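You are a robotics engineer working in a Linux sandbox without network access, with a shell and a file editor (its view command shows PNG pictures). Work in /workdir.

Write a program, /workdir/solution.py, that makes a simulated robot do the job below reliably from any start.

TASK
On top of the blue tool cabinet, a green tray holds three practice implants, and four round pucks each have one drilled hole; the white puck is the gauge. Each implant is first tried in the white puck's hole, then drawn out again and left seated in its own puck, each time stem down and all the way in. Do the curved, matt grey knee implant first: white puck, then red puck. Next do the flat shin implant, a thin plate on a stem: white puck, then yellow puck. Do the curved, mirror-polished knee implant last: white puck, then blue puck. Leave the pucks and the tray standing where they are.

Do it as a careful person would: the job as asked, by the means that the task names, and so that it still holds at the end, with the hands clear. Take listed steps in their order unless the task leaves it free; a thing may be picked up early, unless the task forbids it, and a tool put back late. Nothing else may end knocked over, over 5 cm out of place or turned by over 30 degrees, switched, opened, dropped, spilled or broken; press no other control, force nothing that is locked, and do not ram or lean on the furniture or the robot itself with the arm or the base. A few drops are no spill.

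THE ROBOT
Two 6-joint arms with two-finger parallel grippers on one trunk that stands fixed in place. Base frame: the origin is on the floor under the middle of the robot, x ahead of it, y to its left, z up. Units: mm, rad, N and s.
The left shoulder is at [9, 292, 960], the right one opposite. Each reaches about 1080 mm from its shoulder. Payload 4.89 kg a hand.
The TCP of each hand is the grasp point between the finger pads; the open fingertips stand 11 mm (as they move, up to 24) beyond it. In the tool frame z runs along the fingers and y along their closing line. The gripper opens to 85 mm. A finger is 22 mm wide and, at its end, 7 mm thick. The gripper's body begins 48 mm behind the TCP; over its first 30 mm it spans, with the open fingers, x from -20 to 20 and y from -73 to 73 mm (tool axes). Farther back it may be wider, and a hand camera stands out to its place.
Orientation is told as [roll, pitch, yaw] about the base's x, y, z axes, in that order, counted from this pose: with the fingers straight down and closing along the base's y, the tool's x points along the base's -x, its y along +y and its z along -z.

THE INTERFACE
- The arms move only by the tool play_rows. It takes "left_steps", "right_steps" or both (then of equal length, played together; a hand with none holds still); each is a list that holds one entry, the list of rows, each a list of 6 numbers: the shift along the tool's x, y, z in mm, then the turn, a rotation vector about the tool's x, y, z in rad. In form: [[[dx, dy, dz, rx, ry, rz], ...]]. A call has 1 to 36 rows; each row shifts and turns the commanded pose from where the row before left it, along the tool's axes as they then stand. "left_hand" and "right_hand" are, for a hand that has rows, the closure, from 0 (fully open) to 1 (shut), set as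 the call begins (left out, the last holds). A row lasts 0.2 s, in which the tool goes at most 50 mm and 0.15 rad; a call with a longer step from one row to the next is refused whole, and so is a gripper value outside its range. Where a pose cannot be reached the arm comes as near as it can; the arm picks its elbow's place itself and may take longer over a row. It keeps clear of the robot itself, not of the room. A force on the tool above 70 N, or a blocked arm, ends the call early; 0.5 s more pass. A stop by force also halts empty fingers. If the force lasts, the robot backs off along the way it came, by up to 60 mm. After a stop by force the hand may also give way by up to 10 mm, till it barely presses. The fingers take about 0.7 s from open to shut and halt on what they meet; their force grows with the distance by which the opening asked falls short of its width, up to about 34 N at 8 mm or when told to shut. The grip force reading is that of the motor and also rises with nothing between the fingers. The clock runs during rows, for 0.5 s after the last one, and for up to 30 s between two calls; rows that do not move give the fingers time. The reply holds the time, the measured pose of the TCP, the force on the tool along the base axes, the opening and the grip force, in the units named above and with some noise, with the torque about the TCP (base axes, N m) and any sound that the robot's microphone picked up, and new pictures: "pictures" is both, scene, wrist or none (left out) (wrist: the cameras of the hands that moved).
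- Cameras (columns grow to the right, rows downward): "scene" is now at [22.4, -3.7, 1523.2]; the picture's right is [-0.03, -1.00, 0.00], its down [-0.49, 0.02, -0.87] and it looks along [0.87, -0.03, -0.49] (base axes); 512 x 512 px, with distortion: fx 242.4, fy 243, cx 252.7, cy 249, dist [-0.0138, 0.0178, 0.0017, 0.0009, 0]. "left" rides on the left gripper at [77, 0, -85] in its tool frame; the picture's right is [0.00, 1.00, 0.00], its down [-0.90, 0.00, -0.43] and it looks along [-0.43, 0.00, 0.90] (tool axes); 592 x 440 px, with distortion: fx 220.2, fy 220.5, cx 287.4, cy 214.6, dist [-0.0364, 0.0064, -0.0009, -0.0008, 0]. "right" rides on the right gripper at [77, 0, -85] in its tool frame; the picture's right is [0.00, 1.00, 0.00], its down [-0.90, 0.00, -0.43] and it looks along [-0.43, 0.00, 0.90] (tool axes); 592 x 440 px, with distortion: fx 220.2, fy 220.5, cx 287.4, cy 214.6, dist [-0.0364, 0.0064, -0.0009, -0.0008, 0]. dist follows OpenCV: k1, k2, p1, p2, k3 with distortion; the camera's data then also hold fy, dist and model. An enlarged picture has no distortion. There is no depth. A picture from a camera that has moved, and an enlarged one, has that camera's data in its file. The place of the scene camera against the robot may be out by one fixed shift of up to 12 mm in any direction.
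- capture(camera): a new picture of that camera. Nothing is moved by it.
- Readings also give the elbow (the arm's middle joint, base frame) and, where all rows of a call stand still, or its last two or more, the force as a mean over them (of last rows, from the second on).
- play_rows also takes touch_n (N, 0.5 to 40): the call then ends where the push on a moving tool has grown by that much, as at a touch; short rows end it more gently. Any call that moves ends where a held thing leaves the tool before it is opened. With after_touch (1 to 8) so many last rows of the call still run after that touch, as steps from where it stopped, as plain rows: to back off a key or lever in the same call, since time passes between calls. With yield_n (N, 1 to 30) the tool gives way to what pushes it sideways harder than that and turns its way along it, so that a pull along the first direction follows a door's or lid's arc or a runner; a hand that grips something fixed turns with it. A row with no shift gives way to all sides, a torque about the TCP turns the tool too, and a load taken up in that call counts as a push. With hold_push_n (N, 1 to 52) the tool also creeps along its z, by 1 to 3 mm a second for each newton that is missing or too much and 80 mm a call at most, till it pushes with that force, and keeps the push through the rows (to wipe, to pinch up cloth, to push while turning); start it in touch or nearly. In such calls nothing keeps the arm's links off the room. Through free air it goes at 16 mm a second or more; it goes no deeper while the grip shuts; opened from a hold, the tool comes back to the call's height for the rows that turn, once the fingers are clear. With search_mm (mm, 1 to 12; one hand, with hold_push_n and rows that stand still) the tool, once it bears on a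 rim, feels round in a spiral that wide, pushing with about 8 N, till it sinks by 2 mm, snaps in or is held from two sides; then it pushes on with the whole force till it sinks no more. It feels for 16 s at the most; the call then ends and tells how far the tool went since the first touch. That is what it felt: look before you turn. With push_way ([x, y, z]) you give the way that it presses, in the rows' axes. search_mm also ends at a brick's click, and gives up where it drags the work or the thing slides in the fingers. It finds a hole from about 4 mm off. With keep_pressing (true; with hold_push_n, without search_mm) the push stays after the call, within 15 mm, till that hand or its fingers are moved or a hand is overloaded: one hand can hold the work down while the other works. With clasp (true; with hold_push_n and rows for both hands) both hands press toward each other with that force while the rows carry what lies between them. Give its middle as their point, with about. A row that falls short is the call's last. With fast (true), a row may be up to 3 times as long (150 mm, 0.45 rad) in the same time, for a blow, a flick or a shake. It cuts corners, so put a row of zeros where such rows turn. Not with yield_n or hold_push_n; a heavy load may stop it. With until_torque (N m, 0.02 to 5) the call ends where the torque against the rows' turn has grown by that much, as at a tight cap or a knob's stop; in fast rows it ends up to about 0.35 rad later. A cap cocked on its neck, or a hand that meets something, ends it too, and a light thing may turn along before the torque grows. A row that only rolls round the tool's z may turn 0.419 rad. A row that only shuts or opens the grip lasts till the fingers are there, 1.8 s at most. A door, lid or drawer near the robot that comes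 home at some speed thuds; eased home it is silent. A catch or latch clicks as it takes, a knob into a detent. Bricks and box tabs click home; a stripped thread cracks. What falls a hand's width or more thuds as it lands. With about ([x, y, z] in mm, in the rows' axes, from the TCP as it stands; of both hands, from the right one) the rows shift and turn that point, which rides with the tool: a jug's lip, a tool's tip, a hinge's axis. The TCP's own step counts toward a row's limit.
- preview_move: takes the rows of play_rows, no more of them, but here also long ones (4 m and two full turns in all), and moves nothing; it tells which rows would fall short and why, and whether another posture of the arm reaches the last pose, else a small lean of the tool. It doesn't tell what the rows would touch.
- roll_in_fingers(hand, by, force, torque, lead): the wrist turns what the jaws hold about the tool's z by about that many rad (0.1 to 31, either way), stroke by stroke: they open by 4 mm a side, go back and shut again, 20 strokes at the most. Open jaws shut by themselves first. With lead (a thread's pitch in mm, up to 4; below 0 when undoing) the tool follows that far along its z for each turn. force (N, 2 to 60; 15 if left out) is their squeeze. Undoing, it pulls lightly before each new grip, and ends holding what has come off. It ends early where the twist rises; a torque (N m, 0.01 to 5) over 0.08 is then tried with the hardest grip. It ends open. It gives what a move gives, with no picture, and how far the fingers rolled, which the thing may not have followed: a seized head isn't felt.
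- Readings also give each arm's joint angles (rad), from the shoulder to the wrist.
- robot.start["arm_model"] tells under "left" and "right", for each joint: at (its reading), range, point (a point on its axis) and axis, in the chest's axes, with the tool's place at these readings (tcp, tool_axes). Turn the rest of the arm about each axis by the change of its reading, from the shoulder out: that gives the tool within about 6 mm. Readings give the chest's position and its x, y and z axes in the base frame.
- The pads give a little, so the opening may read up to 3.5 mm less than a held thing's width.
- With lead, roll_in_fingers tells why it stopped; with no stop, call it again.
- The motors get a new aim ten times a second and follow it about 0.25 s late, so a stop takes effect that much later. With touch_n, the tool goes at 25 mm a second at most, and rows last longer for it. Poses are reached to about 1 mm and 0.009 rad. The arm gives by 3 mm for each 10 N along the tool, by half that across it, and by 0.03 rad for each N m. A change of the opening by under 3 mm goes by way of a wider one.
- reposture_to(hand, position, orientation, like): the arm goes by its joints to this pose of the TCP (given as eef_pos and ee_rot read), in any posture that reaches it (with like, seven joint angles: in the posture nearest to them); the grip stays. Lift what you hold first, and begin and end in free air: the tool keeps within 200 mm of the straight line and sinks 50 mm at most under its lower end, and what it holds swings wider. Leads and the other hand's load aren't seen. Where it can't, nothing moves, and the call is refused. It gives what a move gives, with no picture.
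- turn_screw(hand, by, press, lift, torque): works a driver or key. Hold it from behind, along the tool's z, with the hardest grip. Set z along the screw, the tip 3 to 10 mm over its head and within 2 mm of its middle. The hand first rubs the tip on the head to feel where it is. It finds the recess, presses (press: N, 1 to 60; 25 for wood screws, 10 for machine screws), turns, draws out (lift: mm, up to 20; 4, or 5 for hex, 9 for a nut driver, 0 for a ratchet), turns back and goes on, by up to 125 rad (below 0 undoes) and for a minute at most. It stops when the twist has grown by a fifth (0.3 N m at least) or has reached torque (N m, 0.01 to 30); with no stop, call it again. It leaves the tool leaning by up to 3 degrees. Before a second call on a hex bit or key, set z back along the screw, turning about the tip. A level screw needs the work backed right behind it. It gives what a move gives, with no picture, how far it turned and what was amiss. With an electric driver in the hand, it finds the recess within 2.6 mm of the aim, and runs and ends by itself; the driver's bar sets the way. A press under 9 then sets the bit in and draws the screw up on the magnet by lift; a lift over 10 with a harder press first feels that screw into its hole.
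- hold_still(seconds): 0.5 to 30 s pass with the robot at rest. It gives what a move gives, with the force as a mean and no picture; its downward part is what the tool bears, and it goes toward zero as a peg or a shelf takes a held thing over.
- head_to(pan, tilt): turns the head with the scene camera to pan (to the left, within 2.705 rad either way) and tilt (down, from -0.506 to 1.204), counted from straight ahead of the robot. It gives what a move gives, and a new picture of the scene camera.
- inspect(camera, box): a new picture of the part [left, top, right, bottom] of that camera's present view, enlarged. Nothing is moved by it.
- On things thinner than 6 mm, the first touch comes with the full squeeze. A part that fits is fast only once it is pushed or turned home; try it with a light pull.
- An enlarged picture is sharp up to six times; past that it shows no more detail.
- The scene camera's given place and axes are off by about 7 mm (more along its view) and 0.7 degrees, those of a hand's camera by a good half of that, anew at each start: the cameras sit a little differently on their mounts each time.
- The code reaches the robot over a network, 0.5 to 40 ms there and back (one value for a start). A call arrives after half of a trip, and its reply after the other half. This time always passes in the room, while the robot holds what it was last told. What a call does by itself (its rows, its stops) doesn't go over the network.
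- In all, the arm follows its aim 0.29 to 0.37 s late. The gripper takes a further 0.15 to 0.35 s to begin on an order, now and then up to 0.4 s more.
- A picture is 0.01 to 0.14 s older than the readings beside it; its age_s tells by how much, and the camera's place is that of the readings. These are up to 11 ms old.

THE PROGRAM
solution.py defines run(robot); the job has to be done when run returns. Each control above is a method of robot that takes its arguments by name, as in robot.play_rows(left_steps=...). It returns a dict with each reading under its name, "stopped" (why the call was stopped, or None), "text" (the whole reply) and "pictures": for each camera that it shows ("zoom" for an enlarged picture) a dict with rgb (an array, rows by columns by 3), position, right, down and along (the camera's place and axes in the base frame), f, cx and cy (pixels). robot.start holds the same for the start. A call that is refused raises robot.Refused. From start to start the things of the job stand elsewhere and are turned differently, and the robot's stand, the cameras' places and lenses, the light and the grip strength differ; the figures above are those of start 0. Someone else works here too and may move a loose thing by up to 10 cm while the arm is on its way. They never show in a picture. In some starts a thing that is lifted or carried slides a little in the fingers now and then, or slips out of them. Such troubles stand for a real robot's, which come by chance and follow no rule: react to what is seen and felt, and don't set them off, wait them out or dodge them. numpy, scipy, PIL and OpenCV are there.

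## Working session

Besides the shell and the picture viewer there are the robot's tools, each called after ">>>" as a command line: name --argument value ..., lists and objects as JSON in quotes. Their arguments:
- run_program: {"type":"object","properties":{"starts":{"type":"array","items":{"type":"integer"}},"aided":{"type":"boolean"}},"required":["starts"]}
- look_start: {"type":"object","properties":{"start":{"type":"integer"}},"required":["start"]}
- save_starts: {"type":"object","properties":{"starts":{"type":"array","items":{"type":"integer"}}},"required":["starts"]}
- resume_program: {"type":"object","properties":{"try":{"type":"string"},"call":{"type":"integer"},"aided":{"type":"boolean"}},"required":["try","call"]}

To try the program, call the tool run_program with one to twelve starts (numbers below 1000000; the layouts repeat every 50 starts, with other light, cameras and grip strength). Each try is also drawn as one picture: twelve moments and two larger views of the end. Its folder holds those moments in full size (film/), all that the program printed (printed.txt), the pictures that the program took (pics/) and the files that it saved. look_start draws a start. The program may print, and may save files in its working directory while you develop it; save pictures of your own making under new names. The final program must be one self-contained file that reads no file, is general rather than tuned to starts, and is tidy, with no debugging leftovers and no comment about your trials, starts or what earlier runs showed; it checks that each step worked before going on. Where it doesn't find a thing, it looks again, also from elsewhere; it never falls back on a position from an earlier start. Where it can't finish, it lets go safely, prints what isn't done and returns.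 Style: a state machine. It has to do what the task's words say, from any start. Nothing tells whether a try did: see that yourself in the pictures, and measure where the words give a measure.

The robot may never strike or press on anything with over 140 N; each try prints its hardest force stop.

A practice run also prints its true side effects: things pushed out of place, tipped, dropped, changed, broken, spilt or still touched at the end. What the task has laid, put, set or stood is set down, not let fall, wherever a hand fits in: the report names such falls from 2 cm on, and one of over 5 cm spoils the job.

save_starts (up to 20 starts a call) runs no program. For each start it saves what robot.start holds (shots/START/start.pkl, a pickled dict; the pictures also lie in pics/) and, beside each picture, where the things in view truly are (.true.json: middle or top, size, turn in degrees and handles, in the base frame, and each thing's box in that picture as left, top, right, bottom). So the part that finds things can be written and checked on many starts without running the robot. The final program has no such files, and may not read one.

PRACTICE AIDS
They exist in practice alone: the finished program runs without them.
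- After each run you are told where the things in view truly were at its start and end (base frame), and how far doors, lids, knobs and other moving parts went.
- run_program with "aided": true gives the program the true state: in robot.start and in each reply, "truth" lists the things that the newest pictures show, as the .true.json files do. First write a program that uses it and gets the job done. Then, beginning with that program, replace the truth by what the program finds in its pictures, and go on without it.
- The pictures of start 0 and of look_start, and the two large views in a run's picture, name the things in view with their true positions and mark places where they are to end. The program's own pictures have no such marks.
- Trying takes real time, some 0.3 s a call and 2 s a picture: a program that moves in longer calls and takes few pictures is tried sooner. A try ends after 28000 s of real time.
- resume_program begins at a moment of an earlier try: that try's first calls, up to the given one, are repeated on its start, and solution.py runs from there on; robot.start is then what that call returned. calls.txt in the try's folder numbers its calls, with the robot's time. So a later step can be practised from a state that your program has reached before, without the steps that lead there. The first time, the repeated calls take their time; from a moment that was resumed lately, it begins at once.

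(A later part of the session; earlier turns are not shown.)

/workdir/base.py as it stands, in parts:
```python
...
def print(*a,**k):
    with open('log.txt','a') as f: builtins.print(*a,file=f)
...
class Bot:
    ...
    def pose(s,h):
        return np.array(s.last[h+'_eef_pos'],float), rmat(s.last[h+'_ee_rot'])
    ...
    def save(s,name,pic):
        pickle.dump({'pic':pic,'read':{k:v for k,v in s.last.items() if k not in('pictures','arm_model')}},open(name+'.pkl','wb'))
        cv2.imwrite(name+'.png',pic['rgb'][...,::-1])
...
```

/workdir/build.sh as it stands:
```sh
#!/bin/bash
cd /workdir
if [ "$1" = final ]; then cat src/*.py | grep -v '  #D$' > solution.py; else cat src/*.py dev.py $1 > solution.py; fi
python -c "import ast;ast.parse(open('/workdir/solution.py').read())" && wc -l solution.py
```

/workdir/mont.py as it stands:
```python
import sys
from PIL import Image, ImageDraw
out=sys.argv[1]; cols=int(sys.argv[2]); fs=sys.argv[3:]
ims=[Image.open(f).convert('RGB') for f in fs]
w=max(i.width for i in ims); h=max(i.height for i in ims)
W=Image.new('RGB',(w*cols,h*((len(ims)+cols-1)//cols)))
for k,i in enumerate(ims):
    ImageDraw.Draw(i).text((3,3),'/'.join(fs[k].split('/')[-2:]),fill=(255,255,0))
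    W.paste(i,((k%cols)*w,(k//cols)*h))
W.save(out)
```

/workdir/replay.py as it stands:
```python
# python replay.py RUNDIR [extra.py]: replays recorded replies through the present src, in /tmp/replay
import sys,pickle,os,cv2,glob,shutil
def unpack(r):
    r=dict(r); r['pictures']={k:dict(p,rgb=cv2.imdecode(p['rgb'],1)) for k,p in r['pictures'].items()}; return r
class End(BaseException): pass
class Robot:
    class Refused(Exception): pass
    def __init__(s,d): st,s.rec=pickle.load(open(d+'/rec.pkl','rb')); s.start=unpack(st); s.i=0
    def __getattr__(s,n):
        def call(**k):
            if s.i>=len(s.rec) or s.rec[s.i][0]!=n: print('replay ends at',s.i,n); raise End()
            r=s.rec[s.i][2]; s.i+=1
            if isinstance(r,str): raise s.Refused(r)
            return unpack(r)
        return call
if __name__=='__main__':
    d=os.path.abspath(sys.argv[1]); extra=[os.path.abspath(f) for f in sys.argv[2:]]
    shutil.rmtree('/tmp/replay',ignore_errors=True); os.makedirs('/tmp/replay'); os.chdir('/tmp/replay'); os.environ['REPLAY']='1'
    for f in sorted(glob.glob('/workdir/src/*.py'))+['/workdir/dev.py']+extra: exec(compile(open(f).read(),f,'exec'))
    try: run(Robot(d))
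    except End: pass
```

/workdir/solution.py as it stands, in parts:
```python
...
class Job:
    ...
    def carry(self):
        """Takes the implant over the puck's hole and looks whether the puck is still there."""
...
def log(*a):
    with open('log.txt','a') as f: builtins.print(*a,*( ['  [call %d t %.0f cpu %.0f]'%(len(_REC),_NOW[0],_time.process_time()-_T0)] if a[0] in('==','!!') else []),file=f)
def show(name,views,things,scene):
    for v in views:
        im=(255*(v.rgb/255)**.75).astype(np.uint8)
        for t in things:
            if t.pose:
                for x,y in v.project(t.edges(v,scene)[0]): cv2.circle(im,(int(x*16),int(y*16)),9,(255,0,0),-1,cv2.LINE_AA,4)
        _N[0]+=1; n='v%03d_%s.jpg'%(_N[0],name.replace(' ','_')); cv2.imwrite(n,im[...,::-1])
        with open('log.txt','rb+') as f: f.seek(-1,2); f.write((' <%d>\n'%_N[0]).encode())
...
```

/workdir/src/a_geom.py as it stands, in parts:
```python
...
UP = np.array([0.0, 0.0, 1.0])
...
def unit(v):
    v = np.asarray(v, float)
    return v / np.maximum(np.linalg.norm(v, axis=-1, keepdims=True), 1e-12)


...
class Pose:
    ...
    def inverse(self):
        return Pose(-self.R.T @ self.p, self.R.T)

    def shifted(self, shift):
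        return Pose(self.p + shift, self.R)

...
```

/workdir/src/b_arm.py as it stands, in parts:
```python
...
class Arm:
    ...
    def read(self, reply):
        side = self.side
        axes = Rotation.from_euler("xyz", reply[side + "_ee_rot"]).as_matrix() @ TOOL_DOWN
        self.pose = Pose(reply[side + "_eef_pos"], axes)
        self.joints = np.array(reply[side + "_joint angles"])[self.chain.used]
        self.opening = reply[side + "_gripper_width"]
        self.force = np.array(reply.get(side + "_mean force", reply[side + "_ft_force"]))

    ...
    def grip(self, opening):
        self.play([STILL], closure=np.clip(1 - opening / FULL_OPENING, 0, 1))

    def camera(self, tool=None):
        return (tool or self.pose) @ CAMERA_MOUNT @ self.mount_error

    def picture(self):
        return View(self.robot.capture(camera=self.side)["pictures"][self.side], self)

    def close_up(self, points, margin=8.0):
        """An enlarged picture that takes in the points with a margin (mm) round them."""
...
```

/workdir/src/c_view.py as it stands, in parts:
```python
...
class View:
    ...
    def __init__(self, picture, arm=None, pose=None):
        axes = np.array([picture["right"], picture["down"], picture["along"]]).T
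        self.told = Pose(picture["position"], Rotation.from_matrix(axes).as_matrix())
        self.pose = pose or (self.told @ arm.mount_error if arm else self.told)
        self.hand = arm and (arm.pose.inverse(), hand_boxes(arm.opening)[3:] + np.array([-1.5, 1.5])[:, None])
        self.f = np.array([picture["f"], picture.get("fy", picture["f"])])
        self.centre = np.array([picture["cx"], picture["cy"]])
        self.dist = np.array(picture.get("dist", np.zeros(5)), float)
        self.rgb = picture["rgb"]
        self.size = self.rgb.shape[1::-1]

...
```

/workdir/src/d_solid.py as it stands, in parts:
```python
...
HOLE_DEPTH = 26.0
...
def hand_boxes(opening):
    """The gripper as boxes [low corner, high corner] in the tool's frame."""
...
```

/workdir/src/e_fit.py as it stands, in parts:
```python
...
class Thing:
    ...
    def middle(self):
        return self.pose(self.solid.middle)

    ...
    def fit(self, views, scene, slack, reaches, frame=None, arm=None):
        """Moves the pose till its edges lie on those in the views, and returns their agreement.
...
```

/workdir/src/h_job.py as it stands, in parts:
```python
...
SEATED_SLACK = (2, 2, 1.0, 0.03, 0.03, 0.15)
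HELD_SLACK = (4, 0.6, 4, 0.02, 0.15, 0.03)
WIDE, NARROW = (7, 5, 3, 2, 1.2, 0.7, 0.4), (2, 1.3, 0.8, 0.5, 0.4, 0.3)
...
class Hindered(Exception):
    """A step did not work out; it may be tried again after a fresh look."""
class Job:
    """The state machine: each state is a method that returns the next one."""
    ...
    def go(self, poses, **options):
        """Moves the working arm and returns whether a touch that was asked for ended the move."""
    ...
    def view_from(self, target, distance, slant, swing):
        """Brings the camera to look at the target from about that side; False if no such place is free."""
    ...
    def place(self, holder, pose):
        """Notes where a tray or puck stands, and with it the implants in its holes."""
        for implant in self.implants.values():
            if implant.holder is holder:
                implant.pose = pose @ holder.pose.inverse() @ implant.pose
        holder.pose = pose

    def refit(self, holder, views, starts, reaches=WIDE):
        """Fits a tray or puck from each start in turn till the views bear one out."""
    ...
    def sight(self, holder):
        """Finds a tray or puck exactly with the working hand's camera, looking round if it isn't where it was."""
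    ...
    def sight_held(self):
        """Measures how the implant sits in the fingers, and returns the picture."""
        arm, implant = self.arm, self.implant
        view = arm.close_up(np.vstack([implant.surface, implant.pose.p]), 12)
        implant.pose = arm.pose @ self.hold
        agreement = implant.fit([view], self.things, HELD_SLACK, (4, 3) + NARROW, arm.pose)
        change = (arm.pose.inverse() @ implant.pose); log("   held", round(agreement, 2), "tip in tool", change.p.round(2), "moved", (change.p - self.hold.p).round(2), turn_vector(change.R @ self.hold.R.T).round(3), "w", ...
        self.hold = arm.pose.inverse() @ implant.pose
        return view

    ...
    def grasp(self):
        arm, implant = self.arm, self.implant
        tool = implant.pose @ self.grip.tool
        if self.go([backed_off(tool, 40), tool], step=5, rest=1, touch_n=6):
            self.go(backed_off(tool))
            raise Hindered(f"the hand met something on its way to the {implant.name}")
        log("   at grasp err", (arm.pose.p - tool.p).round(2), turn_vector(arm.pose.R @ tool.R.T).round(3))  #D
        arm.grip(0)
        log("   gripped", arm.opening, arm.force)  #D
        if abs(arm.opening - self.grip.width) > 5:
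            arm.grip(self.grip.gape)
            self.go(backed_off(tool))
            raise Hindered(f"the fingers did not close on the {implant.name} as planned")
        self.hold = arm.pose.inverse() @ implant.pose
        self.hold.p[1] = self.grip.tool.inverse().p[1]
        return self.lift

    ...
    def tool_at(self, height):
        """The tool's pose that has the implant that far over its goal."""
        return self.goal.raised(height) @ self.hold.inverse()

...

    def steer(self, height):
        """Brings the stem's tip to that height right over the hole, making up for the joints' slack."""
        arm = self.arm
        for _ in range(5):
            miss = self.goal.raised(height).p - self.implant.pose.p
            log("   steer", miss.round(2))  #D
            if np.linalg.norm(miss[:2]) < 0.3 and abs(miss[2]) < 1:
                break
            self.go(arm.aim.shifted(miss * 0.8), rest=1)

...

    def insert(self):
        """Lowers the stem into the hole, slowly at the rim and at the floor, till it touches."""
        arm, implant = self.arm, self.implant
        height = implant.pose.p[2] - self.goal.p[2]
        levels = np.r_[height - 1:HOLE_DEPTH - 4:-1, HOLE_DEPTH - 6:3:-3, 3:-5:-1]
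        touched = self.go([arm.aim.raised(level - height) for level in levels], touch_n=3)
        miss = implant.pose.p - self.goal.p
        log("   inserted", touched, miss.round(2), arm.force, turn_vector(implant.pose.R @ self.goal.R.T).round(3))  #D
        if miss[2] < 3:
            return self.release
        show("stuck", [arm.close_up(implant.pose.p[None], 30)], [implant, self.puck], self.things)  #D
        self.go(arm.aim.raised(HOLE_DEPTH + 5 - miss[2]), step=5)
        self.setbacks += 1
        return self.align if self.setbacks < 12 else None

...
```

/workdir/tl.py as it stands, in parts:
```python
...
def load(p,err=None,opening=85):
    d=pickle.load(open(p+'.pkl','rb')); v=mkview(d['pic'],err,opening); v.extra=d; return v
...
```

View /workdir/pics/a.png

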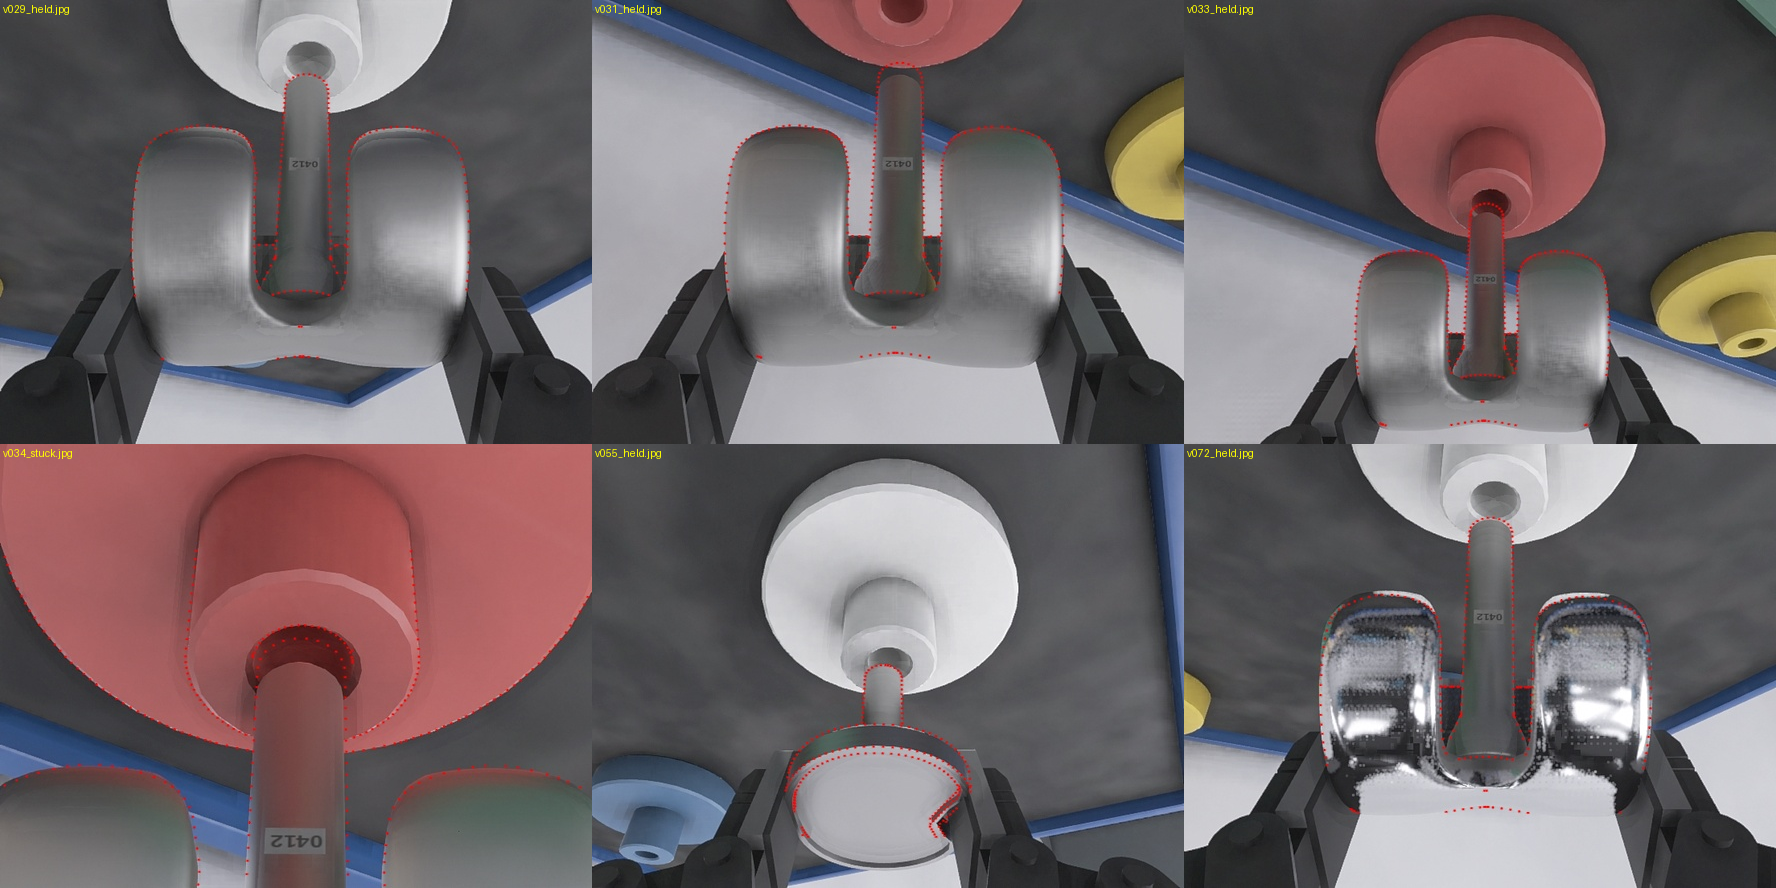

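```bash
cd /workdir && python - <<'EOF'
s=open('src/c_view.py').read()
s=s.replace("hand_boxes(arm.opening)[3:] + np.array([-1.5, 1.5])[:, None]","hand_boxes(arm.opening)[3:9] + np.array([-0.7, 0.7])[:, None]")
open('src/c_view.py','w').write(s)
s=open('src/h_job.py').read()
s=s.replace("HELD_SLACK = (4, 0.6, 4, 0.02, 0.15, 0.03)","HELD_SLACK = (4, 1.5, 4, 0.03, 0.15, 0.04)")
s=s.replace('''        implant.pose = arm.pose @ self.hold
        agreement = implant.fit([view], self.things, HELD_SLACK, (4, 3) + NARROW, arm.pose)
''','''        fits = []
        for reaches, bonus in ((NARROW[1:], 0.06), ((4, 3) + NARROW, 0)):
            implant.pose = arm.pose @ self.hold
            fits.append((implant.fit([view], self.things, HELD_SLACK, reaches, arm.pose) + bonus, implant.pose))
        agreement, implant.pose = max(fits, key=lambda f: f[0])
''')
a=s.index('    def steer(self'); b=s.index('    def insert(self')
s=s[:a]+'''    def steer(self, point, target, tolerance):
        """Brings a point of the tool's frame to the target, making up for the slack in the joints."""
        arm = self.arm
        for gain in (0.85, 0.8, 0.7, 0.6, 0.6):
            miss = target - arm.pose(point)
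            log("   steer", miss.round(2))  #D
            if np.linalg.norm(miss * (1, 1, 0.3)) < tolerance:
                break
            self.go(arm.aim.shifted(miss * gain), rest=1)

    def align(self):
        """Hovers with the tip over the rim and measures tip and hole from the same place."""
        arm, implant, puck = self.arm, self.implant, self.puck
        for height in (17, 5):
            if self.go(self.tool_at(HOLE_DEPTH + height), step=5, rest=1, touch_n=5):
                raise Hindered(f"the {implant.name} met something over the {puck.name}")
            self.sight_held()
        if not self.refit(puck, [arm.close_up(puck.surface, 5)], [puck.pose], NARROW):
            raise Hindered(f"the {puck.name} is not where it was")
        self.goal.p = puck.pose(puck.holes[0])
        return self.insert

'''+s[b:]
s=s.replace('''        arm, implant = self.arm, self.implant
        height = implant.pose.p[2] - self.goal.p[2]
''','''        arm, implant = self.arm, self.implant
        ahead = unit((self.goal.p - arm.camera().p) * (1, 1, 0))
        offset = [(0, 0), (0, 0), (1.5, 0), (-1.5, 0), (3, 0), (-3, 0), (0, 1.5), (0, -1.5)][self.setbacks % 8]
        self.steer(self.hold.p, self.goal.p + offset[0] * ahead + offset[1] * np.cross(UP, ahead) + UP * (HOLE_DEPTH + 2.5), 0.4)
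        height = implant.pose.p[2] - self.goal.p[2]
''').replace('''        if miss[2] < 3:
            return self.release''','''        if miss[2] < 3:
            self.setbacks = 0
            return self.release''').replace("return self.align if self.setbacks < 12 else None","return None if self.setbacks > 10 else self.align if self.setbacks % 8 == 1 else self.insert")
s=s.replace('''        log("   at grasp err"''','''        self.steer(np.zeros(3), tool.p, 1.0)
        log("   at grasp err"''')
s=s.replace('''        self.hold.p[1] = self.grip.tool.inverse().p[1]
''','')
open('src/h_job.py','w').write(s)
EOF
cat > e7.py <<'EOF'
def _after(self,trouble):
    self.n=getattr(self,'n',0)+1
    if self.n>2: return None
    arm=self.arm; imp=self.implant
    log('   TROUBLE at',arm.pose.p,'implant',imp.pose and imp.pose.p,'opening',arm.opening)
    show('trouble',[arm.picture()],self.things,self.things)
    if isinstance(trouble,Dropped):
        arm.grip(85); near=np.r_[imp.middle[:2],self.level+25]; imp.pose=None; imp.holder=None
        for sl,sw in ((0.05,0),(0.6,-1.0),(0.6,1.0),(0.7,0)):
            if self.view_from(near,280,sl,sw): show('drop',[arm.close_up(near[None],115)],self.things,self.things)
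        return None
    if self.hold: return self.carry
    if imp.holder:
        self.sight(imp.holder); return self.plan
    return self.survey
Job.after=_after
EOF
./build.sh e7.py
cat > summ.sh <<'EOF'
#!/bin/bash
# summary of runs whose number is given
for n in "$@"; do for d in /workdir/runs/${n}_*; do
echo "## $(basename $d): seated $(grep -c 'is seated' $d/printed.txt) tries $(grep -c inserted $d/log.txt) $(tail -1 $d/log.txt)"
grep '^!!\|CRASH\|TROUBLE\|Error' $d/log.txt | cut -c1-200; done; done
EOF
chmod +x summ.sh
```

```text
1276 solution.py
```

>>> run_program --starts '[0,2,3,4,5,6,7,8]'

```text
start 0: the program ran to its end; ended at 97 s after 45 calls; force stops 0; side effects: none; picture: runs/011_start0/film.png
truly, at the start (base frame, mm): matt knee implant middle [639.0, -185.0, 1007.0], turned 90.0 degrees; white puck socket top [589.0, 188.0, 980.0], turned -174.0 degrees; red puck socket top [881.0, -120.0, 980.0], turned 90.0 degrees; flat shin implant middle [725.0, -100.0, 994.0], turned 90.0 degrees; yellow puck socket top [871.0, 80.0, 980.0], turned 90.0 degrees; polished knee implant middle [639.0, -15.0, 1007.0], turned 90.0 degrees; blue puck socket top [764.0, 267.0, 980.0], turned -153.0 degrees; socket tray middle [681.0, -100.0, 977.0], turned 90.0 degrees; carrier puck middle [589.0, 188.0, 983.0], turned -174.0 degrees
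truly, at the end (base frame, mm): matt knee implant middle [712.0, 202.0, 996.0], turned 74.0 degrees; white puck socket top [584.0, 193.0, 980.0], turned -172.0 degrees; red puck socket top [881.0, -120.0, 980.0], turned 90.0 degrees; flat shin implant middle [725.0, -100.0, 994.0], turned 90.0 degrees; yellow puck socket top [871.0, 80.0, 980.0], turned 90.0 degrees; polished knee implant middle [639.0, -15.0, 1007.0], turned 90.0 degrees; blue puck socket top [764.0, 268.0, 980.0], turned -153.0 degrees; carrier puck middle [584.0, 193.0, 983.0], turned -172.0 degrees; top tool cabinet drawer middle [610.0, 50.0, 863.0], slid to 0.0 (shut 0.0, open 375.0); socket tray middle [681.0, -100.0, 977.0], turned 90.0 degrees; carrier puck middle [764.0, 268.0, 983.0], turned -153.0 degrees; carrier puck middle [871.0, 80.0, 983.0], turned 90.0 degrees; second tool cabinet drawer middle [610.0, 50.0, 755.0], slid to 0.0 (shut 0.0, open 375.0)
truly, parts that move: top tool cabinet drawer slides from 0 (shut) to 375 (open) mm: 0 at the start, 0 to 0 on the way, 0 at the end; second tool cabinet drawer slides from 0 (shut) to 375 (open) mm: 0 at the start, 0 to 0 on the way, 0 at the end; third tool cabinet drawer slides from 0 (shut) to 375 (open) mm: 0 at the start, 0 to 0 on the way, 0 at the end; socket switch turns from -7 (shut) to 7 (open) degrees: -7 at the start, -7 to -7 on the way, -7 at the end; second socket switch turns from -7 (shut) to 7 (open) degrees: 7 at the start, 7 to 7 on the way, 7 at the end
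carry: the matt knee has left the fingers

start 2: the program ran to its end; ended at 287 s after 187 calls; force stops 0; side effects: none; picture: runs/011_start2/film.png
truly, at the start (base frame, mm): matt knee implant middle [629.0, -185.0, 1007.0], turned 90.0 degrees; white puck socket top [628.0, 191.0, 980.0], turned -9.0 degrees; red puck socket top [838.0, -149.0, 980.0], turned -21.0 degrees; flat shin implant middle [715.0, -100.0, 994.0], turned 90.0 degrees; yellow puck socket top [834.0, 82.0, 980.0], turned -6.0 degrees; polished knee implant middle [629.0, -15.0, 1007.0], turned 90.0 degrees; blue puck socket top [790.0, 245.0, 980.0], turned 127.0 degrees; carrier puck middle [628.0, 191.0, 983.0], turned -9.0 degrees; socket tray middle [671.0, -100.0, 977.0], turned 90.0 degrees; top tool cabinet drawer middle [610.0, 50.0, 863.0], slid to 0.0 (shut 0.0, open 375.0); carrier puck middle [790.0, 245.0, 983.0], turned 127.0 degrees
truly, at the end (base frame, mm): matt knee implant middle [838.0, -148.0, 1019.0], turned 120.0 degrees; white puck socket top [628.0, 191.0, 980.0], turned -9.0 degrees; red puck socket top [838.0, -149.0, 980.0], turned -21.0 degrees; flat shin implant middle [834.0, 81.0, 1006.0], turned -9.0 degrees; yellow puck socket top [834.0, 82.0, 980.0], turned -6.0 degrees; polished knee implant middle [789.0, 245.0, 1019.0], turned 90.0 degrees; blue puck socket top [790.0, 245.0, 980.0], turned 127.0 degrees; big spanner middle [480.0, -540.0, 885.0], turned -178.0 degrees
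truly, parts that move: top tool cabinet drawer slides from 0 (shut) to 375 (open) mm: 0 at the start, 0 to 0 on the way, 0 at the end; second tool cabinet drawer slides from 0 (shut) to 375 (open) mm: 0 at the start, 0 to 0 on the way, 0 at the end; third tool cabinet drawer slides from 0 (shut) to 375 (open) mm: 0 at the start, 0 to 0 on the way, 0 at the end
The matt knee is seated in the white puck.
The matt knee is seated in the red puck.
The shin is seated in the white puck.
The shin is seated in the yellow puck.
The polished knee is seated in the white puck.
The polished knee is seated in the blue puck.

start 3: the program ran to its end; ended at 289 s after 178 calls; force stops 0; side effects: none; picture: runs/011_start3/film.png
truly, at the start (base frame, mm): matt knee implant middle [578.0, -317.0, 1007.0], turned 90.0 degrees; white puck socket top [600.0, 48.0, 980.0], turned 90.0 degrees; red puck socket top [820.0, -252.0, 980.0], turned 90.0 degrees; flat shin implant middle [664.0, -232.0, 994.0], turned 90.0 degrees; yellow puck socket top [802.0, -69.0, 980.0], turned -122.0 degrees; polished knee implant middle [578.0, -147.0, 1007.0], turned 90.0 degrees; blue puck socket top [757.0, 67.0, 980.0], turned -88.0 degrees; carrier puck middle [600.0, 48.0, 983.0], turned 90.0 degrees; socket tray middle [620.0, -232.0, 977.0], turned 90.0 degrees; carrier puck middle [757.0, 67.0, 983.0], turned -88.0 degrees; top tool cabinet drawer middle [610.0, -50.0, 863.0], slid to 0.0 (shut 0.0, open 375.0); carrier puck middle [820.0, -252.0, 983.0], turned 90.0 degrees
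truly, at the end (base frame, mm): matt knee implant middle [821.0, -253.0, 1019.0], turned 110.0 degrees; white puck socket top [600.0, 47.0, 980.0], turned 90.0 degrees; red puck socket top [820.0, -253.0, 980.0], turned 90.0 degrees; flat shin implant middle [803.0, -71.0, 1006.0], turned 41.0 degrees; yellow puck socket top [802.0, -69.0, 980.0], turned -122.0 degrees; polished knee implant middle [756.0, 67.0, 1019.0], turned 121.0 degrees; blue puck socket top [756.0, 67.0, 980.0], turned -88.0 degrees
truly, parts that move: top tool cabinet drawer slides from 0 (shut) to 375 (open) mm: 0 at the start, 0 to 0 on the way, 0 at the end; second tool cabinet drawer slides from 0 (shut) to 375 (open) mm: 0 at the start, 0 to 0 on the way, 0 at the end; third tool cabinet drawer slides from 0 (shut) to 375 (open) mm: 0 at the start, 0 to 0 on the way, 0 at the end; socket switch turns from -7 (shut) to 7 (open) degrees: -7 at the start, -7 to -7 on the way, -7 at the end; second socket switch turns from -7 (shut) to 7 (open) degrees: 7 at the start, 7 to 7 on the way, 7 at the end
The matt knee is seated in the white puck.
The matt knee is seated in the red puck.
The shin is seated in the white puck.
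The shin is seated in the yellow puck.
The polished knee is seated in the white puck.
The polished knee is seated in the blue puck.

start 4: the program ran to its end; ended at 275 s after 175 calls; force stops 0; side effects: none; picture: runs/011_start4/film.png
truly, at the start (base frame, mm): matt knee implant middle [528.0, -317.0, 1007.0], turned 90.0 degrees; white puck socket top [588.0, 39.0, 980.0], turned 101.0 degrees; red puck socket top [739.0, -275.0, 980.0], turned -1.0 degrees; flat shin implant middle [614.0, -232.0, 994.0], turned 90.0 degrees; yellow puck socket top [726.0, -43.0, 980.0], turned 76.0 degrees; polished knee implant middle [528.0, -147.0, 1007.0], turned 90.0 degrees; blue puck socket top [631.0, 178.0, 980.0], turned 10.0 degrees; socket tray middle [570.0, -232.0, 977.0], turned 90.0 degrees; carrier puck middle [588.0, 39.0, 983.0], turned 101.0 degrees; carrier puck middle [739.0, -275.0, 983.0], turned -1.0 degrees; carrier puck middle [631.0, 178.0, 983.0], turned 10.0 degrees; big spanner middle [430.0, -640.0, 885.0], turned -178.0 degrees; top tool cabinet drawer middle [560.0, -50.0, 863.0], slid to 0.0 (shut 0.0, open 375.0); carrier puck middle [726.0, -43.0, 983.0], turned 76.0 degrees
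truly, at the end (base frame, mm): matt knee implant middle [741.0, -274.0, 1019.0], turned 120.0 degrees; white puck socket top [588.0, 38.0, 980.0], turned 101.0 degrees; red puck socket top [739.0, -275.0, 980.0], turned -1.0 degrees; flat shin implant middle [726.0, -45.0, 1006.0], turned 42.0 degrees; yellow puck socket top [726.0, -43.0, 980.0], turned 76.0 degrees; polished knee implant middle [631.0, 178.0, 1019.0], turned 129.0 degrees; blue puck socket top [631.0, 178.0, 980.0], turned 10.0 degrees; big spanner middle [430.0, -640.0, 885.0], turned -178.0 degrees
truly, parts that move: top tool cabinet drawer slides from 0 (shut) to 375 (open) mm: 0 at the start, 0 to 0 on the way, 0 at the end; second tool cabinet drawer slides from 0 (shut) to 375 (open) mm: 0 at the start, 0 to 0 on the way, 0 at the end; third tool cabinet drawer slides from 0 (shut) to 375 (open) mm: 0 at the start, 0 to 0 on the way, 0 at the end
The matt knee is seated in the white puck.
The matt knee is seated in the red puck.
The shin is seated in the white puck.
The shin is seated in the yellow puck.
The polished knee is seated in the white puck.
The polished knee is seated in the blue puck.

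start 5: the program ran to its end; ended at 349 s after 248 calls; force stops 0; side effects: none; picture: runs/011_start5/film.png
truly, at the start (base frame, mm): matt knee implant middle [628.0, -191.0, 1007.0], turned 90.0 degrees; white puck socket top [587.0, 186.0, 980.0], turned 1.0 degrees; red puck socket top [890.0, -61.0, 980.0], turned -145.0 degrees; flat shin implant middle [714.0, -106.0, 994.0], turned 90.0 degrees; yellow puck socket top [860.0, 74.0, 980.0], turned 90.0 degrees; polished knee implant middle [628.0, -21.0, 1007.0], turned 90.0 degrees; blue puck socket top [840.0, 205.0, 980.0], turned -165.0 degrees; carrier puck middle [587.0, 186.0, 983.0], turned 1.0 degrees; socket tray middle [670.0, -106.0, 977.0], turned 90.0 degrees; carrier puck middle [840.0, 205.0, 983.0], turned -165.0 degrees
truly, at the end (base frame, mm): matt knee implant middle [891.0, -60.0, 1019.0], turned 120.0 degrees; white puck socket top [586.0, 185.0, 980.0], turned 1.0 degrees; red puck socket top [890.0, -61.0, 980.0], turned -145.0 degrees; flat shin implant middle [860.0, 73.0, 1006.0], turned 31.0 degrees; yellow puck socket top [859.0, 74.0, 980.0], turned 90.0 degrees; polished knee implant middle [839.0, 205.0, 1019.0], turned 81.0 degrees; blue puck socket top [840.0, 205.0, 980.0], turned -165.0 degrees
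truly, parts that move: top tool cabinet drawer slides from 0 (shut) to 375 (open) mm: 0 at the start, 0 to 0 on the way, 0 at the end; second tool cabinet drawer slides from 0 (shut) to 375 (open) mm: 0 at the start, 0 to 0 on the way, 0 at the end; third tool cabinet drawer slides from 0 (shut) to 375 (open) mm: 0 at the start, 0 to 0 on the way, 0 at the end
The matt knee is seated in the white puck.
The matt knee is seated in the red puck.
The shin is seated in the white puck.
The shin is seated in the yellow puck.
The polished knee is seated in the white puck.
The polished knee is seated in the blue puck.

start 6: the program ran to its end; ended at 291 s after 183 calls; force stops 0; side effects: none; picture: runs/011_start6/film.png
truly, at the start (base frame, mm): matt knee implant middle [528.0, -201.0, 1007.0], turned 90.0 degrees; white puck socket top [550.0, 164.0, 980.0], turned 90.0 degrees; red puck socket top [803.0, -124.0, 980.0], turned -43.0 degrees; flat shin implant middle [614.0, -116.0, 994.0], turned 90.0 degrees; yellow puck socket top [787.0, 34.0, 980.0], turned 77.0 degrees; polished knee implant middle [528.0, -31.0, 1007.0], turned 90.0 degrees; blue puck socket top [677.0, 235.0, 980.0], turned 23.0 degrees; carrier puck middle [550.0, 164.0, 983.0], turned 90.0 degrees; carrier puck middle [677.0, 235.0, 983.0], turned 23.0 degrees; socket tray middle [570.0, -116.0, 977.0], turned 90.0 degrees; carrier puck middle [787.0, 34.0, 983.0], turned 77.0 degrees; top tool cabinet drawer middle [560.0, 0.0, 863.0], slid to 0.0 (shut 0.0, open 375.0)
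truly, at the end (base frame, mm): matt knee implant middle [804.0, -123.0, 1019.0], turned 120.0 degrees; white puck socket top [548.0, 163.0, 980.0], turned 90.0 degrees; red puck socket top [803.0, -125.0, 980.0], turned -43.0 degrees; flat shin implant middle [788.0, 36.0, 1006.0], turned 139.0 degrees; yellow puck socket top [787.0, 34.0, 980.0], turned 77.0 degrees; polished knee implant middle [677.0, 235.0, 1019.0], turned 80.0 degrees; blue puck socket top [677.0, 235.0, 980.0], turned 23.0 degrees; big spanner middle [430.0, -590.0, 885.0], turned -178.0 degrees
truly, parts that move: top tool cabinet drawer slides from 0 (shut) to 375 (open) mm: 0 at the start, 0 to 0 on the way, 0 at the end; second tool cabinet drawer slides from 0 (shut) to 375 (open) mm: 0 at the start, 0 to 0 on the way, 0 at the end; third tool cabinet drawer slides from 0 (shut) to 375 (open) mm: 0 at the start, 0 to 0 on the way, 0 at the end; socket switch turns from -7 (shut) to 7 (open) degrees: -7 at the start, -7 to -7 on the way, -7 at the end; second socket switch turns from -7 (shut) to 7 (open) degrees: 7 at the start, 7 to 7 on the way, 7 at the end
The matt knee is seated in the white puck.
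The matt knee is seated in the red puck.
The shin is seated in the white puck.
The shin is seated in the yellow puck.
The polished knee is seated in the white puck.
The polished knee is seated in the blue puck.

start 7: the program ran to its end; ended at 96 s after 45 calls; force stops 0; side effects: none; picture: runs/011_start7/film.png
truly, at the start (base frame, mm): matt knee implant middle [578.0, -311.0, 1007.0], turned 90.0 degrees; white puck socket top [627.0, 11.0, 980.0], turned 120.0 degrees; red puck socket top [778.0, -269.0, 980.0], turned -168.0 degrees; flat shin implant middle [664.0, -226.0, 994.0], turned 90.0 degrees; yellow puck socket top [798.0, -115.0, 980.0], turned 51.0 degrees; polished knee implant middle [578.0, -141.0, 1007.0], turned 90.0 degrees; blue puck socket top [730.0, 193.0, 980.0], turned -74.0 degrees; carrier puck middle [627.0, 11.0, 983.0], turned 120.0 degrees; socket tray middle [620.0, -226.0, 977.0], turned 90.0 degrees; carrier puck middle [730.0, 193.0, 983.0], turned -74.0 degrees; top tool cabinet drawer middle [610.0, -50.0, 863.0], slid to 0.0 (shut 0.0, open 375.0); carrier puck middle [778.0, -269.0, 983.0], turned -168.0 degrees; carrier puck middle [798.0, -115.0, 983.0], turned 51.0 degrees
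truly, at the end (base frame, mm): matt knee implant middle [579.0, -311.0, 1007.0], turned 89.0 degrees; white puck socket top [627.0, 11.0, 980.0], turned 120.0 degrees; red puck socket top [778.0, -269.0, 980.0], turned -168.0 degrees; flat shin implant middle [664.0, -226.0, 994.0], turned 90.0 degrees; yellow puck socket top [798.0, -115.0, 980.0], turned 51.0 degrees; polished knee implant middle [578.0, -141.0, 1007.0], turned 90.0 degrees; blue puck socket top [730.0, 193.0, 980.0], turned -74.0 degrees; socket tray middle [620.0, -226.0, 977.0], turned 90.0 degrees; carrier puck middle [778.0, -269.0, 983.0], turned -168.0 degrees; carrier puck middle [627.0, 11.0, 983.0], turned 120.0 degrees; big spanner middle [480.0, -640.0, 885.0], turned -178.0 degrees; carrier puck middle [798.0, -115.0, 983.0], turned 51.0 degrees; top tool cabinet drawer middle [610.0, -50.0, 863.0], slid to 0.0 (shut 0.0, open 375.0)
truly, parts that move: top tool cabinet drawer slides from 0 (shut) to 375 (open) mm: 0 at the start, 0 to 0 on the way, 0 at the end; second tool cabinet drawer slides from 0 (shut) to 375 (open) mm: 0 at the start, 0 to 0 on the way, 0 at the end; third tool cabinet drawer slides from 0 (shut) to 375 (open) mm: 0 at the start, 0 to 0 on the way, 0 at the end; socket switch turns from -7 (shut) to 7 (open) degrees: -7 at the start, -7 to -7 on the way, -7 at the end; second socket switch turns from -7 (shut) to 7 (open) degrees: 7 at the start, 7 to 7 on the way, 7 at the end
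lift: the matt knee has left the fingers

start 8: the program ran to its end; ended at 257 s after 163 calls; force stops 0; side effects: none; picture: runs/011_start8/film.png
truly, at the start (base frame, mm): matt knee implant middle [635.0, -235.0, 1007.0], turned 90.0 degrees; white puck socket top [611.0, 154.0, 980.0], turned -141.0 degrees; red puck socket top [877.0, -170.0, 980.0], turned 90.0 degrees; flat shin implant middle [721.0, -150.0, 994.0], turned 90.0 degrees; yellow puck socket top [870.0, 19.0, 980.0], turned -86.0 degrees; polished knee implant middle [635.0, -65.0, 1007.0], turned 90.0 degrees; blue puck socket top [747.0, 241.0, 980.0], turned -97.0 degrees; carrier puck middle [611.0, 154.0, 983.0], turned -141.0 degrees
truly, at the end (base frame, mm): matt knee implant middle [878.0, -170.0, 1019.0], turned 110.0 degrees; white puck socket top [611.0, 154.0, 980.0], turned -141.0 degrees; red puck socket top [876.0, -170.0, 980.0], turned 90.0 degrees; flat shin implant middle [872.0, 17.0, 1006.0], turned 12.0 degrees; yellow puck socket top [872.0, 19.0, 980.0], turned -85.0 degrees; polished knee implant middle [781.0, 55.0, 999.0], turned 68.0 degrees; blue puck socket top [747.0, 241.0, 980.0], turned -97.0 degrees; carrier puck middle [611.0, 154.0, 983.0], turned -141.0 degrees; carrier puck middle [747.0, 241.0, 983.0], turned -97.0 degrees; top tool cabinet drawer middle [610.0, 0.0, 863.0], slid to 0.0 (shut 0.0, open 375.0); socket tray middle [677.0, -150.0, 977.0], turned 90.0 degrees; carrier puck middle [872.0, 19.0, 983.0], turned -85.0 degrees; second tool cabinet drawer middle [610.0, 0.0, 755.0], slid to 0.0 (shut 0.0, open 375.0); big spanner middle [480.0, -590.0, 885.0], turned -178.0 degrees
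truly, parts that move: top tool cabinet drawer slides from 0 (shut) to 375 (open) mm: 0 at the start, 0 to 0 on the way, 0 at the end; second tool cabinet drawer slides from 0 (shut) to 375 (open) mm: 0 at the start, 0 to 0 on the way, 0 at the end; third tool cabinet drawer slides from 0 (shut) to 375 (open) mm: 0 at the start, 0 to 0 on the way, 0 at the end
The matt knee is seated in the white puck.
The matt knee is seated in the red puck.
The shin is seated in the white puck.
The shin is seated in the yellow puck.
carry: the polished knee has left the fingers
```

```bash
cd /workdir && cp solution.py sol_v1_dev.py && ./summ.sh 011 && grep -h 'held' runs/011_start{2,3,4,5,6,8}/log.txt | awk '{print}' | python -c "
import sys,re
import numpy as np
for l in sys.stdin:
    m=re.findall(r'\[(.*?)\]',l); a=np.array(m[1].split(),float)
    if np.linalg.norm(a)>1.6: print(l.strip()[:130])
" | head -50
```

```text
## 011_start0: seated 0 tries 0 == end   [call 45 t 97 cpu 27]
!! carry the matt knee has left the fingers   [call 35 t 82 cpu 26]
   TROUBLE at [ 588.7  189.3 1117.2] implant [ 588.281  188.219 1045.893] opening 0.1 <23> <24> <25> <26> <27>
## 011_start2: seated 6 tries 8 == end   [call 187 t 286 cpu 50]
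## 011_start3: seated 6 tries 7 == end   [call 178 t 289 cpu 49]
## 011_start4: seated 6 tries 7 == end   [call 175 t 275 cpu 49]
## 011_start5: seated 6 tries 15 == end   [call 248 t 349 cpu 54]
## 011_start6: seated 6 tries 7 == end   [call 183 t 291 cpu 47]
## 011_start7: seated 0 tries 0 == end   [call 45 t 96 cpu 28]
!! lift the matt knee has left the fingers   [call 35 t 80 cpu 28]
   TROUBLE at [ 578.1 -310.  1077.7] implant [ 577.057 -309.813 1005.535] opening 0.2 <24> <25> <26> <27> <28>
## 011_start8: seated 4 tries 6 == end   [call 163 t 257 cpu 46]
!! carry the polished knee has left the fingers   [call 153 t 242 cpu 46]
   TROUBLE at [ 607.6  154.7 1117. ] implant [ 607.566  153.838 1045.422] opening 0.0 <62> <63> <64> <65> <66>
held 0.79 tip in tool [21.85  1.27 52.04] moved [ 1.62  0.47 -1.11] [ 0.     0.005 -0.   ] w 42.5 <52>
held 0.63 tip in tool [32.19 -0.01 65.28] moved [-0.06 -0.73  1.66] [ 0.007 -0.013  0.001] w 60.1 <56>
held 0.69 tip in tool [27.89  0.66 67.26] moved [-4.59  0.19  2.09] [ 0.002 -0.09   0.009] w 60.1 <58>
held 0.8 tip in tool [31.83  0.2  61.87] moved [-0.1   0.8  -1.44] [ 0.003 -0.014  0.004] w 60.0 <66>
held 0.85 tip in tool [29.43 -0.03 63.5 ] moved [-2.55 -0.33  0.02] [-0.005 -0.044  0.009] w 60.0 <71>
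held 0.76 tip in tool [28.84  0.36 66.24] moved [-1.99  0.53  1.32] [ 0.002 -0.028  0.004] w 59.9 <26>
held 0.73 tip in tool [19.44  0.91 51.92] moved [-1.36  0.83  1.21] [ 0.016 -0.005 -0.001] w 42.5 <40>Traceback (most recent call last):
  File "<string>", line 5, in <module>
    m=re.findall(r'\[(.*?)\]',l); a=np.array(m[1].split(),float)
                                             ~^^^
IndexError: list index out of range
```

```bash
cd /workdir && python mont.py pics/a.png 3 $(ls runs/011_start0/*drop.jpg | head -3) $(ls runs/011_start8/*drop.jpg | head -3); ls runs/011_start0/*drop.jpg runs/011_start8/*drop.jpg | wc -l
```

```text
8
```

View /workdir/pics/a.png

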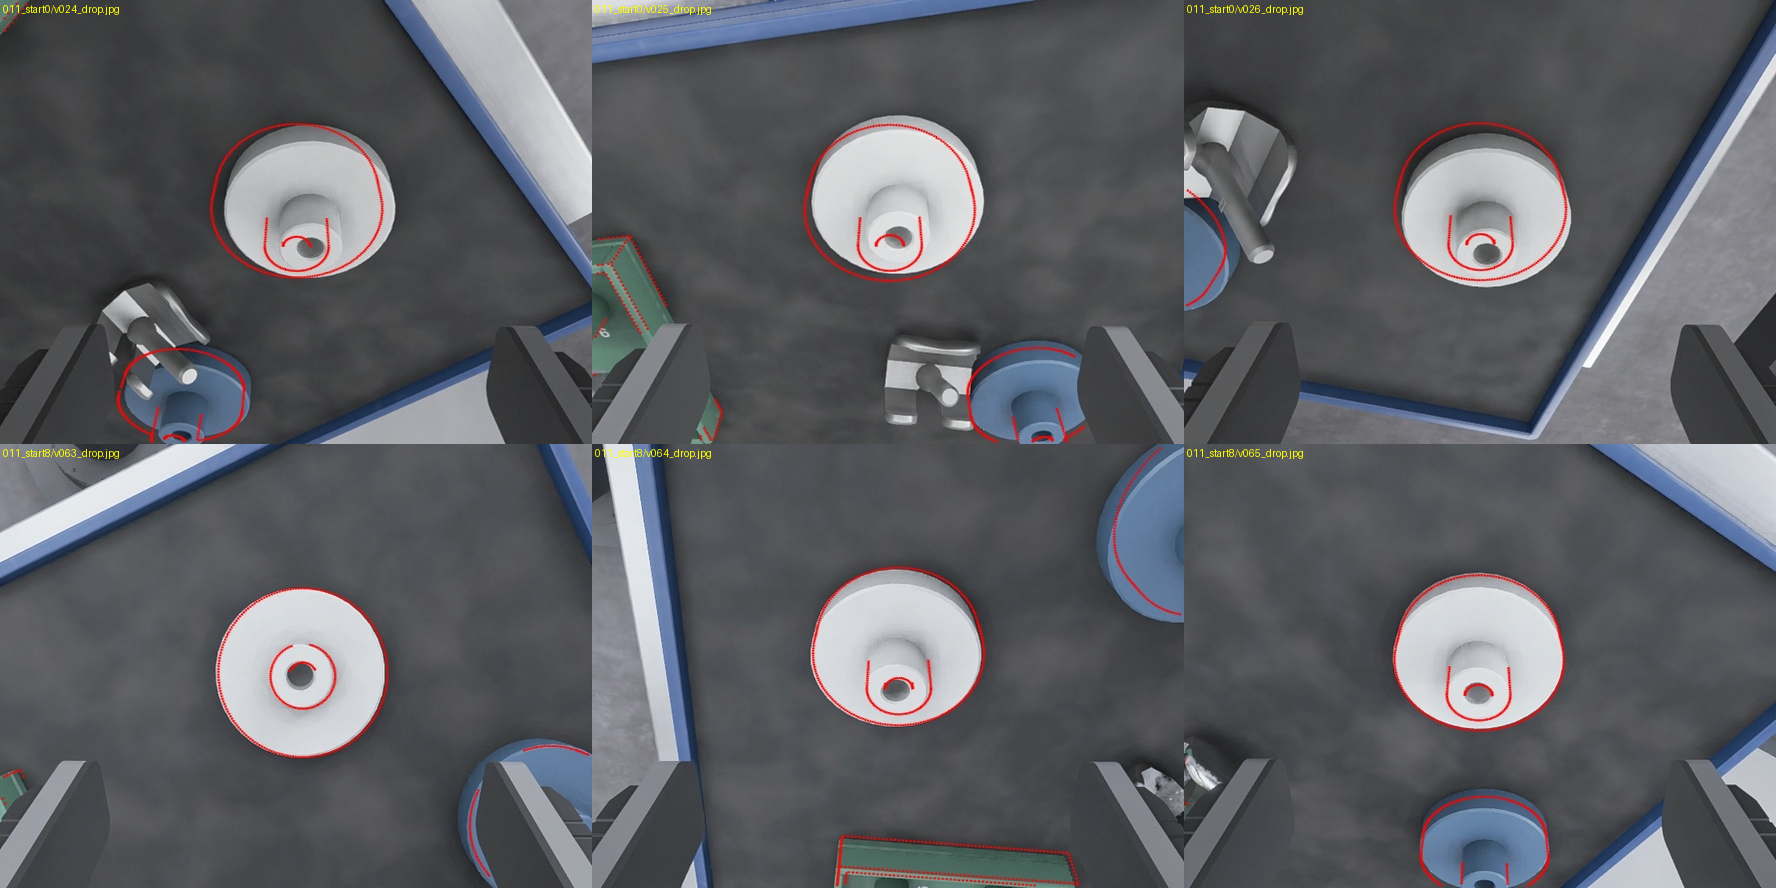

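```bash
cd /workdir && python - <<'EOF'
import pickle
for s in (0,7,8):
    st,rec=pickle.load(open(f'runs/011_start{s}/rec.pkl','rb'))
    import re
    n=int(re.search(r'!!.*call (\d+)',open(f'runs/011_start{s}/log.txt').read()).group(1))
    for name,k,r in rec[n-5:n]:
        if name=='play_rows':
            side='left' if 'left_steps' in k else 'right'
            print(s,len(k[side+'_steps'][0]),'rows t',r['time'],r[side+'_eef_pos'],r[side+'_gripper_width'],r[side+'_finger_force'],'|',(r['stopped'] or '')[:120],[ (a,b) for a,b in r.items() if 'sound' in a])
EOF
python mont.py pics/a.png 4 $(ls runs/011_start8/film/* | tail -4) $(ls runs/011_start0/film/* | tail -5 | head -4); python -c "
from PIL import Image; i=Image.open('/workdir/pics/a.png'); print(i.size); i.thumbnail((1700,1700)); i.save('/workdir/pics/a.png')"
```

```text
0 13 rows t 73.6 [639.2, -184.6, 1040.5] 85.2 0.1 |  []
0 1 rows t 75.8 [639.3, -184.7, 1040.6] 59.9 33.6 |  []
0 6 rows t 77.7 [638.5, -184.8, 1078.6] 59.9 33.3 |  []
0 17 rows t 82.3 [588.7, 189.3, 1117.2] 0.1 25.5 | stopped in row 17 (right hand): the held thing left the tool; the commanded pose is now the measured one []
7 11 rows t 72.2 [553.6, -310.6, 1093.7] 85.1 0.0 |  []
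7 14 rows t 75.8 [578.8, -310.9, 1040.8] 85.1 0.1 |  []
7 1 rows t 77.9 [578.8, -311.0, 1040.8] 60.0 22.0 |  []
7 6 rows t 80.3 [578.1, -310.0, 1077.7] 0.2 17.1 | stopped in row 6 (right hand): the held thing left the tool; the commanded pose is now the measured one []
8 2 rows t 234.9 [634.6, -65.3, 1040.0] 84.8 0.0 |  []
8 1 rows t 237.0 [634.7, -65.4, 1040.1] 60.3 25.8 |  []
8 6 rows t 238.8 [634.9, -66.5, 1077.2] 60.3 26.4 |  []
8 11 rows t 241.8 [607.6, 154.7, 1117.0] 0.0 17.9 | stopped in row 11 (left hand): the held thing left the tool; the commanded pose is now the measured one []
(2560, 800)
```

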